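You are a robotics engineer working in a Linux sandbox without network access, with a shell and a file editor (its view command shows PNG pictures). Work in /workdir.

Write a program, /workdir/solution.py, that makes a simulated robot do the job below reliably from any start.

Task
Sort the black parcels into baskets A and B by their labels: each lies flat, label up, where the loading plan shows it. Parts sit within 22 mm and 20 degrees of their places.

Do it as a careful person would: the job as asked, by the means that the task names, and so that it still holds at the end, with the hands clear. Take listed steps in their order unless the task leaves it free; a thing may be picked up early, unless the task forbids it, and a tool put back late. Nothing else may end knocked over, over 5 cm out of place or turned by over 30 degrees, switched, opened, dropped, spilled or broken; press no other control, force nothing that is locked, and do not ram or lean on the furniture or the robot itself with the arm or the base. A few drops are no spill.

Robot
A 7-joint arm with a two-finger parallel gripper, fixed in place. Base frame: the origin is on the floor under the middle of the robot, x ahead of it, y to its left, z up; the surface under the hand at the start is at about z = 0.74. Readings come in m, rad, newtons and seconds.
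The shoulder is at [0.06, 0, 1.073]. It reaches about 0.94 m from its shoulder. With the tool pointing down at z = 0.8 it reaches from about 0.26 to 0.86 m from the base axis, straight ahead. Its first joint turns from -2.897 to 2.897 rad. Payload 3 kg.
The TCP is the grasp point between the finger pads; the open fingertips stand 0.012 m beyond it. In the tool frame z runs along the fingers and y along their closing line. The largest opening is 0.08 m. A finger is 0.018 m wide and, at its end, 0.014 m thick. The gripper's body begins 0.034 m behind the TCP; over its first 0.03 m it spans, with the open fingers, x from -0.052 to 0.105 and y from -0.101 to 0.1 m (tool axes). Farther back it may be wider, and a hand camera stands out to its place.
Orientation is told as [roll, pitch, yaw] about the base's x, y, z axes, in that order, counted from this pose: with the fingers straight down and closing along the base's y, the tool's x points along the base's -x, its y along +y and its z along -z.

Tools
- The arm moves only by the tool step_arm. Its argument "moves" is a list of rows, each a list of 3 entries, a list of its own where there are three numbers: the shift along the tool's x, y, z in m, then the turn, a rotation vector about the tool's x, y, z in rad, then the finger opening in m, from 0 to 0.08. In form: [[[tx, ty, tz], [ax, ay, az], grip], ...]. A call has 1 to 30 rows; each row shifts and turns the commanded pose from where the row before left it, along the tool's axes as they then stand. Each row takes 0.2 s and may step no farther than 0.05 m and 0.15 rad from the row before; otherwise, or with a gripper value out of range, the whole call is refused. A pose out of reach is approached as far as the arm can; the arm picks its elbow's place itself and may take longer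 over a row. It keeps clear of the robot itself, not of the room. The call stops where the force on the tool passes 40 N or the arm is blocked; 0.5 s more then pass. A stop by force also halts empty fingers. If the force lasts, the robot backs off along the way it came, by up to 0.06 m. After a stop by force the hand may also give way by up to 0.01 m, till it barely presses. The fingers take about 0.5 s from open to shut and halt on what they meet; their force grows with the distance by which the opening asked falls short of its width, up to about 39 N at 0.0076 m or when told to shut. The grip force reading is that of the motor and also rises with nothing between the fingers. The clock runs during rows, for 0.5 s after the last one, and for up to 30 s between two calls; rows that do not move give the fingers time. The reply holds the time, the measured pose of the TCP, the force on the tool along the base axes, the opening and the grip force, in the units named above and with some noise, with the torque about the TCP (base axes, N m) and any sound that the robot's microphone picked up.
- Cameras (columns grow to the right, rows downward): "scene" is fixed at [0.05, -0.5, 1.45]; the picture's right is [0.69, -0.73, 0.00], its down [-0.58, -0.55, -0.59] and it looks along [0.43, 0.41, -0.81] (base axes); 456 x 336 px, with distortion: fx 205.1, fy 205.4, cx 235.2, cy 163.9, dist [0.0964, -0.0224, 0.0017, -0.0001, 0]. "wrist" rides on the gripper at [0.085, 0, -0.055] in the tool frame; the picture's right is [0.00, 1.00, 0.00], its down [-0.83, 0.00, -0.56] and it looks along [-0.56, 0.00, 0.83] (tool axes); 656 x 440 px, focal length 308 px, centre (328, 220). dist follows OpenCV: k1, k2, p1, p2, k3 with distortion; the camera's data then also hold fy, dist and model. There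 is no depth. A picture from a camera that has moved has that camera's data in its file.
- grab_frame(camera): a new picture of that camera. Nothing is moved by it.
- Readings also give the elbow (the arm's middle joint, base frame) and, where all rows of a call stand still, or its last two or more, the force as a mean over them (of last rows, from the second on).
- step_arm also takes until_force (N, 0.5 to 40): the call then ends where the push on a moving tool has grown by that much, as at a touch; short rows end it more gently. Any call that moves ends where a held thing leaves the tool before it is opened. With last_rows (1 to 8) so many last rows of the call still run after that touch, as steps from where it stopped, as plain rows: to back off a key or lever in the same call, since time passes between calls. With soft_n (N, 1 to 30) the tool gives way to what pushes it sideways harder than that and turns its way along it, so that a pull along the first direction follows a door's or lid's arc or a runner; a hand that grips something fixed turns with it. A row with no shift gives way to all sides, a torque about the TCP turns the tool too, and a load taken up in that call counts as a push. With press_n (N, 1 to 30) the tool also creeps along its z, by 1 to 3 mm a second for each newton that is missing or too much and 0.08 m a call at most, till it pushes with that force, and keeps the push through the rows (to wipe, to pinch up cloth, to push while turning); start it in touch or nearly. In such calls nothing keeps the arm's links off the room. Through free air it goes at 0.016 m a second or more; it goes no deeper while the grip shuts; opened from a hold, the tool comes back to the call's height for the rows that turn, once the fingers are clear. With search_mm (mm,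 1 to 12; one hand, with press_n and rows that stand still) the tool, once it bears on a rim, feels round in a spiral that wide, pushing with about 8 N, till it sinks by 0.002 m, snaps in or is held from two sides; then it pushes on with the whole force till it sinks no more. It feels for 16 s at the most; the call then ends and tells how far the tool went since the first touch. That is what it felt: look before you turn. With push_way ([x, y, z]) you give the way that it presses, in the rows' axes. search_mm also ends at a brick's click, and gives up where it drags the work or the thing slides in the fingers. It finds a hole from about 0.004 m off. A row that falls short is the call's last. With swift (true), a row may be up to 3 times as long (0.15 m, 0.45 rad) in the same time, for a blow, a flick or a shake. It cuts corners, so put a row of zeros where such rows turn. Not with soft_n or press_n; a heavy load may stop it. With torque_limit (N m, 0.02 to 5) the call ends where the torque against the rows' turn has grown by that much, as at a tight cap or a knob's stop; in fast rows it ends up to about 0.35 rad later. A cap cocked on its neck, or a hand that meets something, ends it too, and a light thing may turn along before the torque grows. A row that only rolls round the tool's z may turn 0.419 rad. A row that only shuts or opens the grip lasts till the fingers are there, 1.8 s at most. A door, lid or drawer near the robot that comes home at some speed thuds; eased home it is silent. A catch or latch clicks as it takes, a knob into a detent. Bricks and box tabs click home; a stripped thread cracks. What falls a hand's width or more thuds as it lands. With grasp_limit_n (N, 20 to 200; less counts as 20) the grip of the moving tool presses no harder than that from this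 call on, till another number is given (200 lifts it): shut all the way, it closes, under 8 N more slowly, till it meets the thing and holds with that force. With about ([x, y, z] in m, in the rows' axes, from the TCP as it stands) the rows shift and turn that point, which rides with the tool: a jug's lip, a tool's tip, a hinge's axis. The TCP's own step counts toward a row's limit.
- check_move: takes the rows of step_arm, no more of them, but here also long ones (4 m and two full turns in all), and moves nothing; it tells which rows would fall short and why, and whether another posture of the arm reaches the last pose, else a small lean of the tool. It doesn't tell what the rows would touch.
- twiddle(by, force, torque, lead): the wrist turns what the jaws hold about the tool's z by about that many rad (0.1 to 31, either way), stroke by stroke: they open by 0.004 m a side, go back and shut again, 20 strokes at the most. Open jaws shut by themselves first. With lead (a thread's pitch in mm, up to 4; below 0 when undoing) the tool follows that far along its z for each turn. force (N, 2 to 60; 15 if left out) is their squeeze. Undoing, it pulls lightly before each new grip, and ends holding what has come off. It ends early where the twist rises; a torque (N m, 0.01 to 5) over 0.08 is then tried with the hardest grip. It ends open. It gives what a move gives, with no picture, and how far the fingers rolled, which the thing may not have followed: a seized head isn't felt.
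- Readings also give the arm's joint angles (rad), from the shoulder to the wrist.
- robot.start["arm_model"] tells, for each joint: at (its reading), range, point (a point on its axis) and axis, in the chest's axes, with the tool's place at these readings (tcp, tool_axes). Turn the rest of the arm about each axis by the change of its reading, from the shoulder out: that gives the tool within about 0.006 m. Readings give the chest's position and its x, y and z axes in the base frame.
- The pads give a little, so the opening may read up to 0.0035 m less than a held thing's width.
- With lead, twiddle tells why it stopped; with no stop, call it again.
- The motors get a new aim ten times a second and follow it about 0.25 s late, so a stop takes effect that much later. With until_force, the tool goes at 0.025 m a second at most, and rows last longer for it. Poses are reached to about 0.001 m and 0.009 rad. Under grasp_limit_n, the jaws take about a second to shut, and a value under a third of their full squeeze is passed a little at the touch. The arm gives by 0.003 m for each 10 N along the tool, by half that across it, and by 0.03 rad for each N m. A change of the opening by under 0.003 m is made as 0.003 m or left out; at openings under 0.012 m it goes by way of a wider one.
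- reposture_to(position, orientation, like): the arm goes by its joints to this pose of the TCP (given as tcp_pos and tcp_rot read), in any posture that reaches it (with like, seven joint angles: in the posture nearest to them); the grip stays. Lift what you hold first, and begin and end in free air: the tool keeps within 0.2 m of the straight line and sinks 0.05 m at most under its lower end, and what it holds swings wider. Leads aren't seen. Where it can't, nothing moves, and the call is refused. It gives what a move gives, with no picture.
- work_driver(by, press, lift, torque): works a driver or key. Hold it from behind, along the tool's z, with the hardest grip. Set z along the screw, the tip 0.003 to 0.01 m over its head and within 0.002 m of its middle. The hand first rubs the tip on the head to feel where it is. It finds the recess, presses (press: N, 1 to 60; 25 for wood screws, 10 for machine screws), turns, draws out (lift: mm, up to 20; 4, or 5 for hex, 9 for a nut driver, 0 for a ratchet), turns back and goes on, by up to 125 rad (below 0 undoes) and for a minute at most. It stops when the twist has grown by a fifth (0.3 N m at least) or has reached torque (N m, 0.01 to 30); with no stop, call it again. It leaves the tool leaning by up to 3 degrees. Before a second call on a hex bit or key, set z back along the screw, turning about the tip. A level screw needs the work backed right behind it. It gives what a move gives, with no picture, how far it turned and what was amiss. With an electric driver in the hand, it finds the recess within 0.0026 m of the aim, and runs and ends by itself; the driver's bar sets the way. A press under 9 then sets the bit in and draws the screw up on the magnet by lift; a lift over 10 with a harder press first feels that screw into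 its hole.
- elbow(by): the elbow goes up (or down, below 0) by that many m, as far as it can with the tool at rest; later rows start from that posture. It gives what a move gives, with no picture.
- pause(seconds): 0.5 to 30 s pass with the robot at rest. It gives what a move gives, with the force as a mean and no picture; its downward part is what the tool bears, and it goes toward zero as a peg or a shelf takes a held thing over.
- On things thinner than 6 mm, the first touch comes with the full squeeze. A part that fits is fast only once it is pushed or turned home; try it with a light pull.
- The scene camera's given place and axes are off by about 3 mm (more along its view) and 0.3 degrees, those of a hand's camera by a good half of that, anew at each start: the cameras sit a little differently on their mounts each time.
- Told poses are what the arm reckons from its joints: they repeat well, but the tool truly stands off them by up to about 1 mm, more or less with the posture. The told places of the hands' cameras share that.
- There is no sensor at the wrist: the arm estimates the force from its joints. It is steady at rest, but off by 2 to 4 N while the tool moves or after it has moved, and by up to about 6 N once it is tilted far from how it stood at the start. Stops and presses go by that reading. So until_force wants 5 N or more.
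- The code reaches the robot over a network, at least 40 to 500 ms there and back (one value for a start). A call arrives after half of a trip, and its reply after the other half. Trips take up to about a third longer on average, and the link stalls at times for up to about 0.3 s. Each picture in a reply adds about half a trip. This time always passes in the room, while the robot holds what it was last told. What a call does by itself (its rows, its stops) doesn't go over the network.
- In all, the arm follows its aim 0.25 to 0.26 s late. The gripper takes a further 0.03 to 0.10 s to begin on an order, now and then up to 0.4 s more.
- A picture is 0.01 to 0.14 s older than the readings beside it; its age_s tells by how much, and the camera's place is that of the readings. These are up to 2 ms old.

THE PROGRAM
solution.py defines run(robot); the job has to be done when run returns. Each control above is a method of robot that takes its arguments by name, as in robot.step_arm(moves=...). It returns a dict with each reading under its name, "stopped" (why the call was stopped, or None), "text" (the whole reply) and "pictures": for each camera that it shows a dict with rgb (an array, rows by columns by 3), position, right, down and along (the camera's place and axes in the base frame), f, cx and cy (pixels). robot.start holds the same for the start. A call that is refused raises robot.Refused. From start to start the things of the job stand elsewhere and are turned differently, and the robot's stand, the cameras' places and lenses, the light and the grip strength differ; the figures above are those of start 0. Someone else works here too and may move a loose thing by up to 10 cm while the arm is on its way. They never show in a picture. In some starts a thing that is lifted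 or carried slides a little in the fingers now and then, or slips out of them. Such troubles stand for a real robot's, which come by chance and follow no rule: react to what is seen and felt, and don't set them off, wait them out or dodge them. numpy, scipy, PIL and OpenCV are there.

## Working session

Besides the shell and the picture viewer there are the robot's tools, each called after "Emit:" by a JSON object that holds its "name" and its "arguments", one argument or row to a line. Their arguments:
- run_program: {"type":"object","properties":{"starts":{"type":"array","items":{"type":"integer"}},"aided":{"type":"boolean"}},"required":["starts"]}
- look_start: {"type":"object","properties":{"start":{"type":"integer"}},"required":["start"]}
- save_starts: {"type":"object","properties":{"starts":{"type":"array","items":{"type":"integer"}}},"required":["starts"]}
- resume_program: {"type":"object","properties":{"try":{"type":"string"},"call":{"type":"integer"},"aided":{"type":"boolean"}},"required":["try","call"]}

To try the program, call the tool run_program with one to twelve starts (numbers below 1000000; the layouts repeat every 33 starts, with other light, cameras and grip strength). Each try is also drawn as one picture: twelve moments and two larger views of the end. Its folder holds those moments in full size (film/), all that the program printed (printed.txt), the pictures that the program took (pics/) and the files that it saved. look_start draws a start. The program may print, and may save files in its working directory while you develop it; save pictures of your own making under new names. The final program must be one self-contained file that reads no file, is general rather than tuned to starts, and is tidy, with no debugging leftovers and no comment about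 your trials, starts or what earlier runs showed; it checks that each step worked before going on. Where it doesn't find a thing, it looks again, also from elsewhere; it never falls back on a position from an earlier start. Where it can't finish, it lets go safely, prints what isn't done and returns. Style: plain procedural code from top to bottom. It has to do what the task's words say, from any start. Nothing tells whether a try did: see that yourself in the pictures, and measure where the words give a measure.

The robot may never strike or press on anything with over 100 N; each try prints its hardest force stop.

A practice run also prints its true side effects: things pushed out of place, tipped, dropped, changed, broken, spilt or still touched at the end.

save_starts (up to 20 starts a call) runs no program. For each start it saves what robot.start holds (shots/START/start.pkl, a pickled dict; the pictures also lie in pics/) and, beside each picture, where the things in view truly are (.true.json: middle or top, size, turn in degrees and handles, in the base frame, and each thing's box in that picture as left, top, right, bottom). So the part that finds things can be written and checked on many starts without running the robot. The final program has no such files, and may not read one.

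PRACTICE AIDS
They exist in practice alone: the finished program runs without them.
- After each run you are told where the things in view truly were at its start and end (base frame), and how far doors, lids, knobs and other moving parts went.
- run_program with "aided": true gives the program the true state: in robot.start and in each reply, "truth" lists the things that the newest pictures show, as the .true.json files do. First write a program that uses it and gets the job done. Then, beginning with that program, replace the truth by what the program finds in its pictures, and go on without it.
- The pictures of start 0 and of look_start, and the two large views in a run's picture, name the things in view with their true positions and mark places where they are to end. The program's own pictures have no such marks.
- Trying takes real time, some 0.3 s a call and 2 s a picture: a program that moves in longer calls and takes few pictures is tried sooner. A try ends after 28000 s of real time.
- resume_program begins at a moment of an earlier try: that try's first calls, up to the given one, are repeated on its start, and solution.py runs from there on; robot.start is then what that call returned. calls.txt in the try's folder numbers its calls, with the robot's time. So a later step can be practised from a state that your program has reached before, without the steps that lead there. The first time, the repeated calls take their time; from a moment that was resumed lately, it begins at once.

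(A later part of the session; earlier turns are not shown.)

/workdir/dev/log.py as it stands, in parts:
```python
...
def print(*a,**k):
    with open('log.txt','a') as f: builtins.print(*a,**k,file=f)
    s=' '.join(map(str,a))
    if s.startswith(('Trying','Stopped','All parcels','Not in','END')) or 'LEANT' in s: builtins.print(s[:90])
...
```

View /workdir/runs/034_start32/film.png

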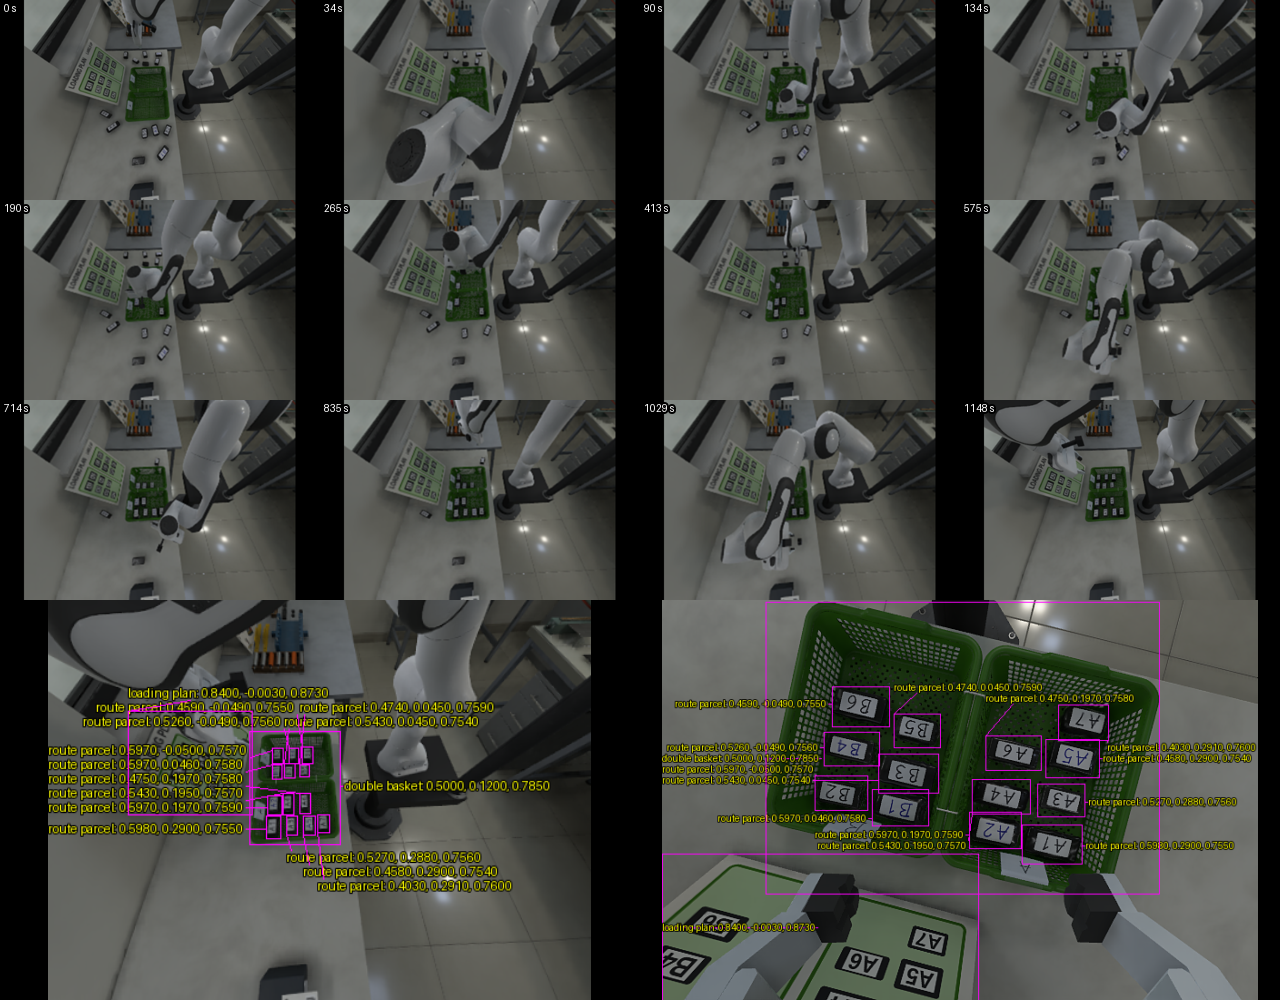

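View /workdir/v/end0.png

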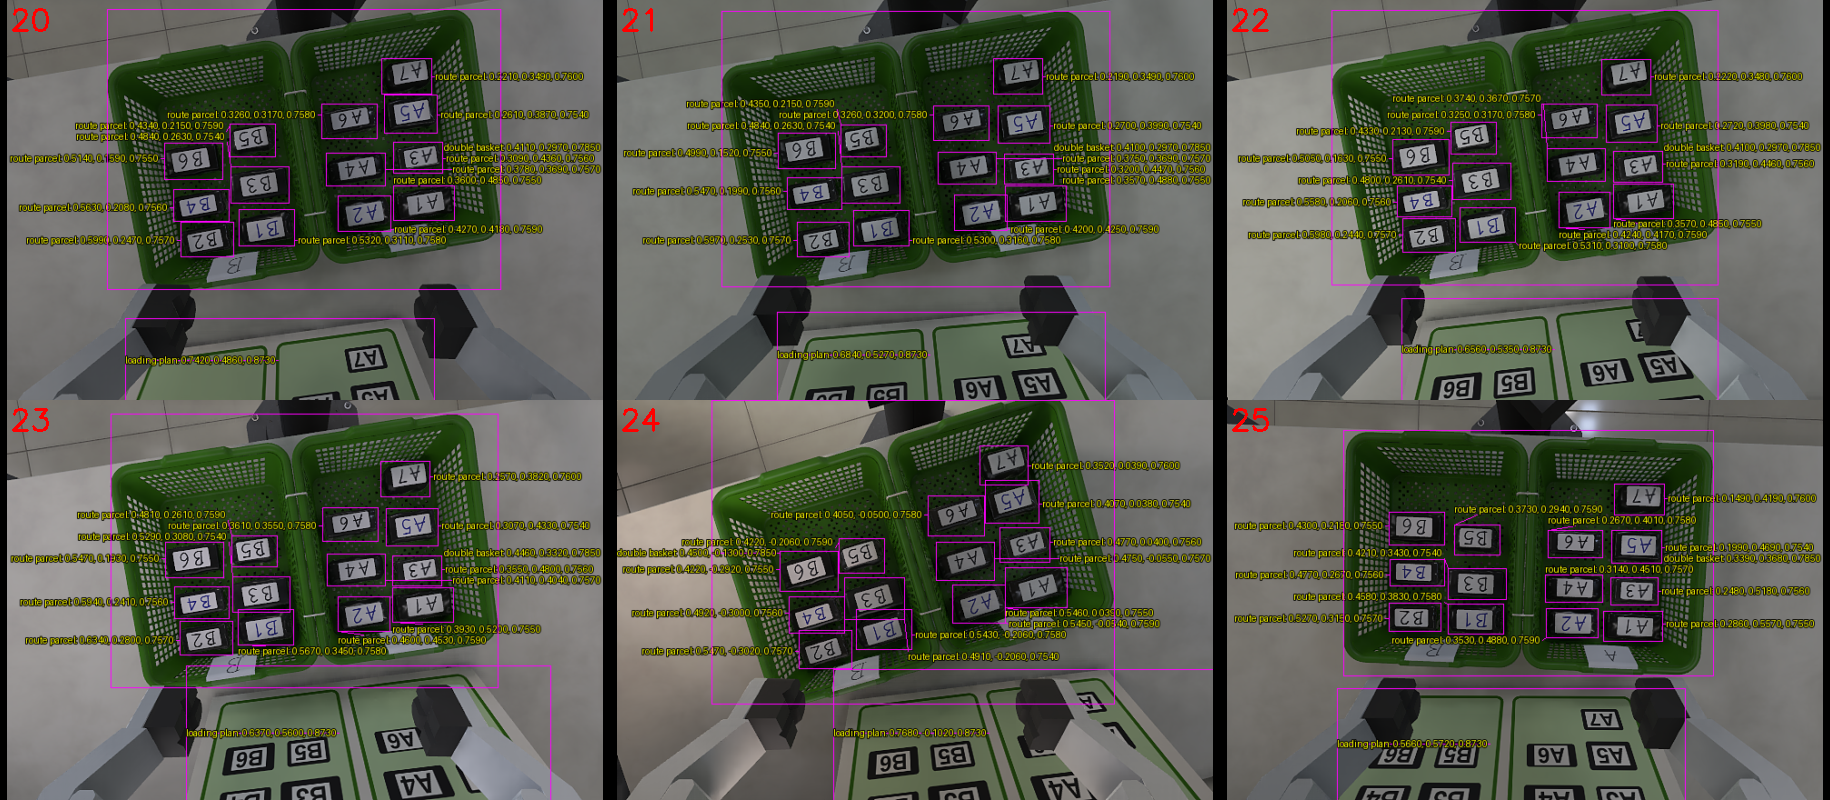

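View /workdir/v/end1.png

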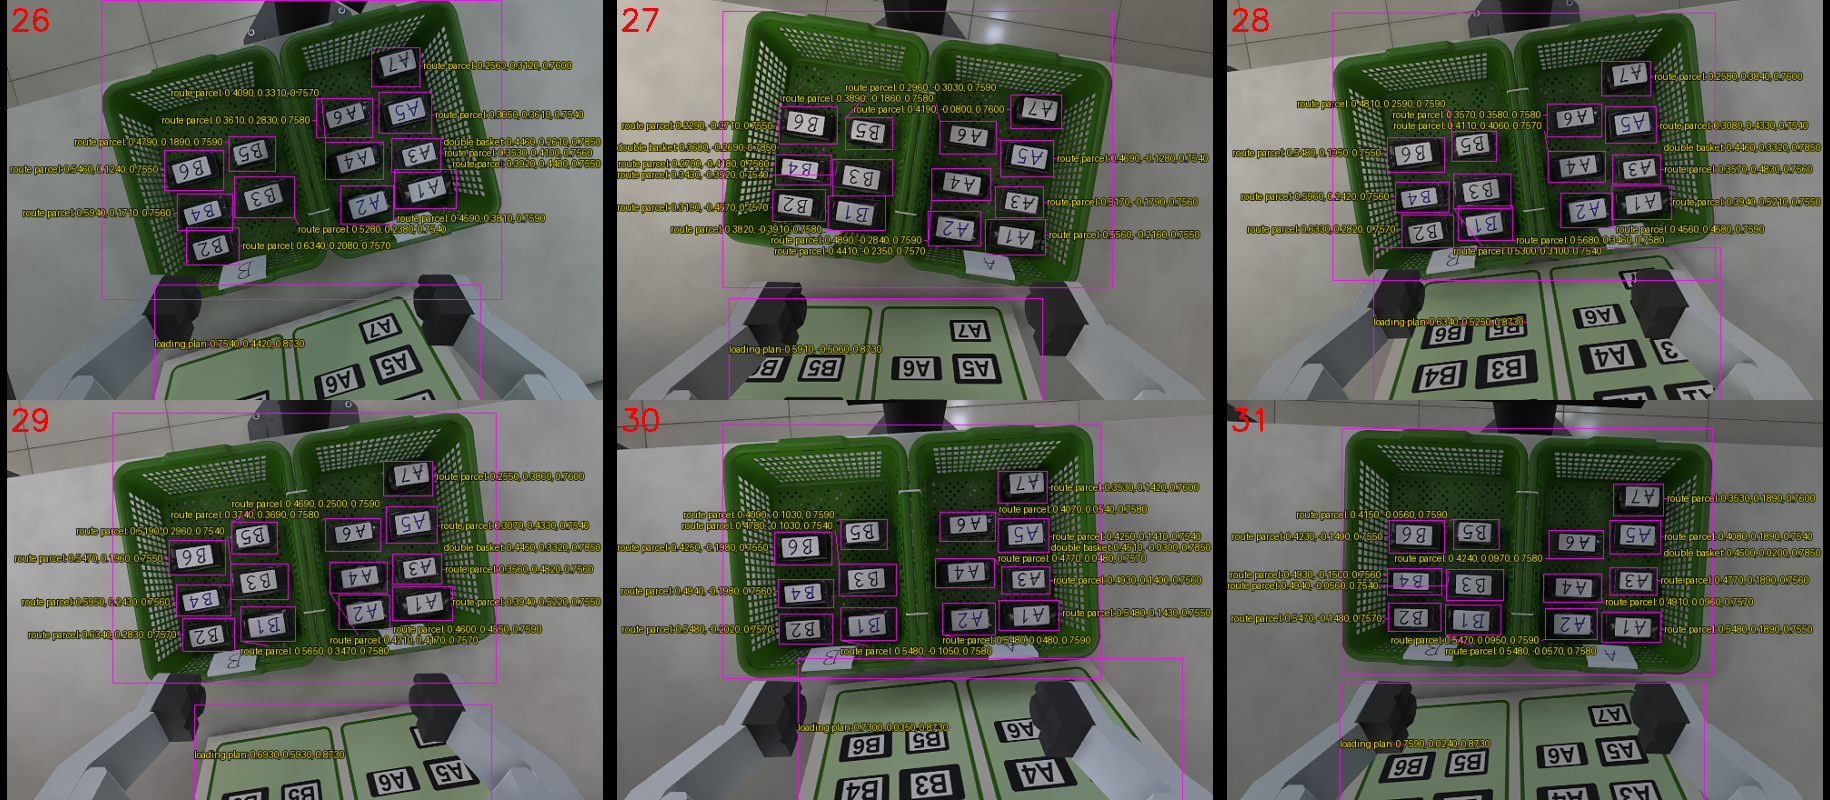

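```bash
cd /workdir; python3 - <<'E'
import numpy as np
C='A1 A2 A3 A4 A5 A6 A7 B1 B2 B3 B4 B5 B6'.split()
def place(c):
    k=int(c[1])-1
    return np.array([(-1 if c[0]=='A' else 1)*.1225+(-1,1)[k%2]*.0474,(.097,.0323,-.0323,-.097)[k//2]])
D={
20:(-45,"411 297 360 485 427 418 309 436 378 369 261 387 326 317 221 349 532 311 599 247 484 263 563 208 434 215 514 159"),
21:(-45,"410 297 357 488 420 425 320 447 375 369 270 399 326 320 219 349 530 316 597 253 484 263 547 199 435 215 499 152"),
22:(-45,"410 297 357 485 424 417 319 446 374 367 272 398 325 317 222 348 531 310 598 244 480 261 558 206 433 213 505 163"),
23:(-45,"446 332 393 520 460 453 355 480 411 404 307 433 361 355 257 382 567 345 634 280 529 308 594 241 481 261 547 193"),
24:(-90,"450 -130 546 39 545 -54 477 40 475 -55 407 38 405 -50 352 39 543 -206 547 -302 491 -206 492 -300 422 -206 422 -292"),
25:(-45,"339 368 286 557 353 488 248 518 314 451 199 469 267 401 149 419 458 383 527 315 421 343 477 267 373 294 430 218"),
27:(-135,"368 -269 556 -216 489 -284 517 -179 441 -235 469 -128 389 -186 419 -80 382 -391 319 -457 343 -352 279 -418 296 -303 229 -371"),
28:(-45,"446 332 394 521 456 458 357 483 411 406 308 433 357 358 258 384 568 346 633 282 530 310 596 242 481 259 548 195"),
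29:(-45,"445 332 394 522 460 455 356 482 421 417 307 433 374 369 255 386 565 347 634 283 519 296 595 243 469 250 547 196"),
30:(-90,"451 -30 548 143 548 48 493 140 477 48 425 141 407 54 353 142 548 -105 548 -202 478 -103 494 -198 409 -103 425 -198"),
31:(-90,"450 20 548 189 547 95 477 189 491 96 408 189 424 97 353 189 548 -57 547 -148 494 -56 493 -150 415 -56 423 -149")}
for s,(a,t) in D.items():
    N=np.array(t.split(),float).reshape(-1,2)/1e3; a=np.radians(a); R=np.array([[np.cos(a),-np.sin(a)],[np.sin(a),np.cos(a)]])
    d=[np.linalg.norm((p-N[0])@R-place(c))*1e3 for p,c in zip(N[1:],C)]
    print(s,round(max(d),1),C[int(np.argmax(d))])
E
python3 -m py_compile solution.py && echo ok
```

```text
20 13.7 A6
21 10.8 A6
22 13.7 A6
23 11.6 A6
24 13.6 A6
25 9.4 B6
27 11.6 A6
28 13.7 A6
29 11.0 A4
30 14.7 A6
31 11.7 B3
ok
```

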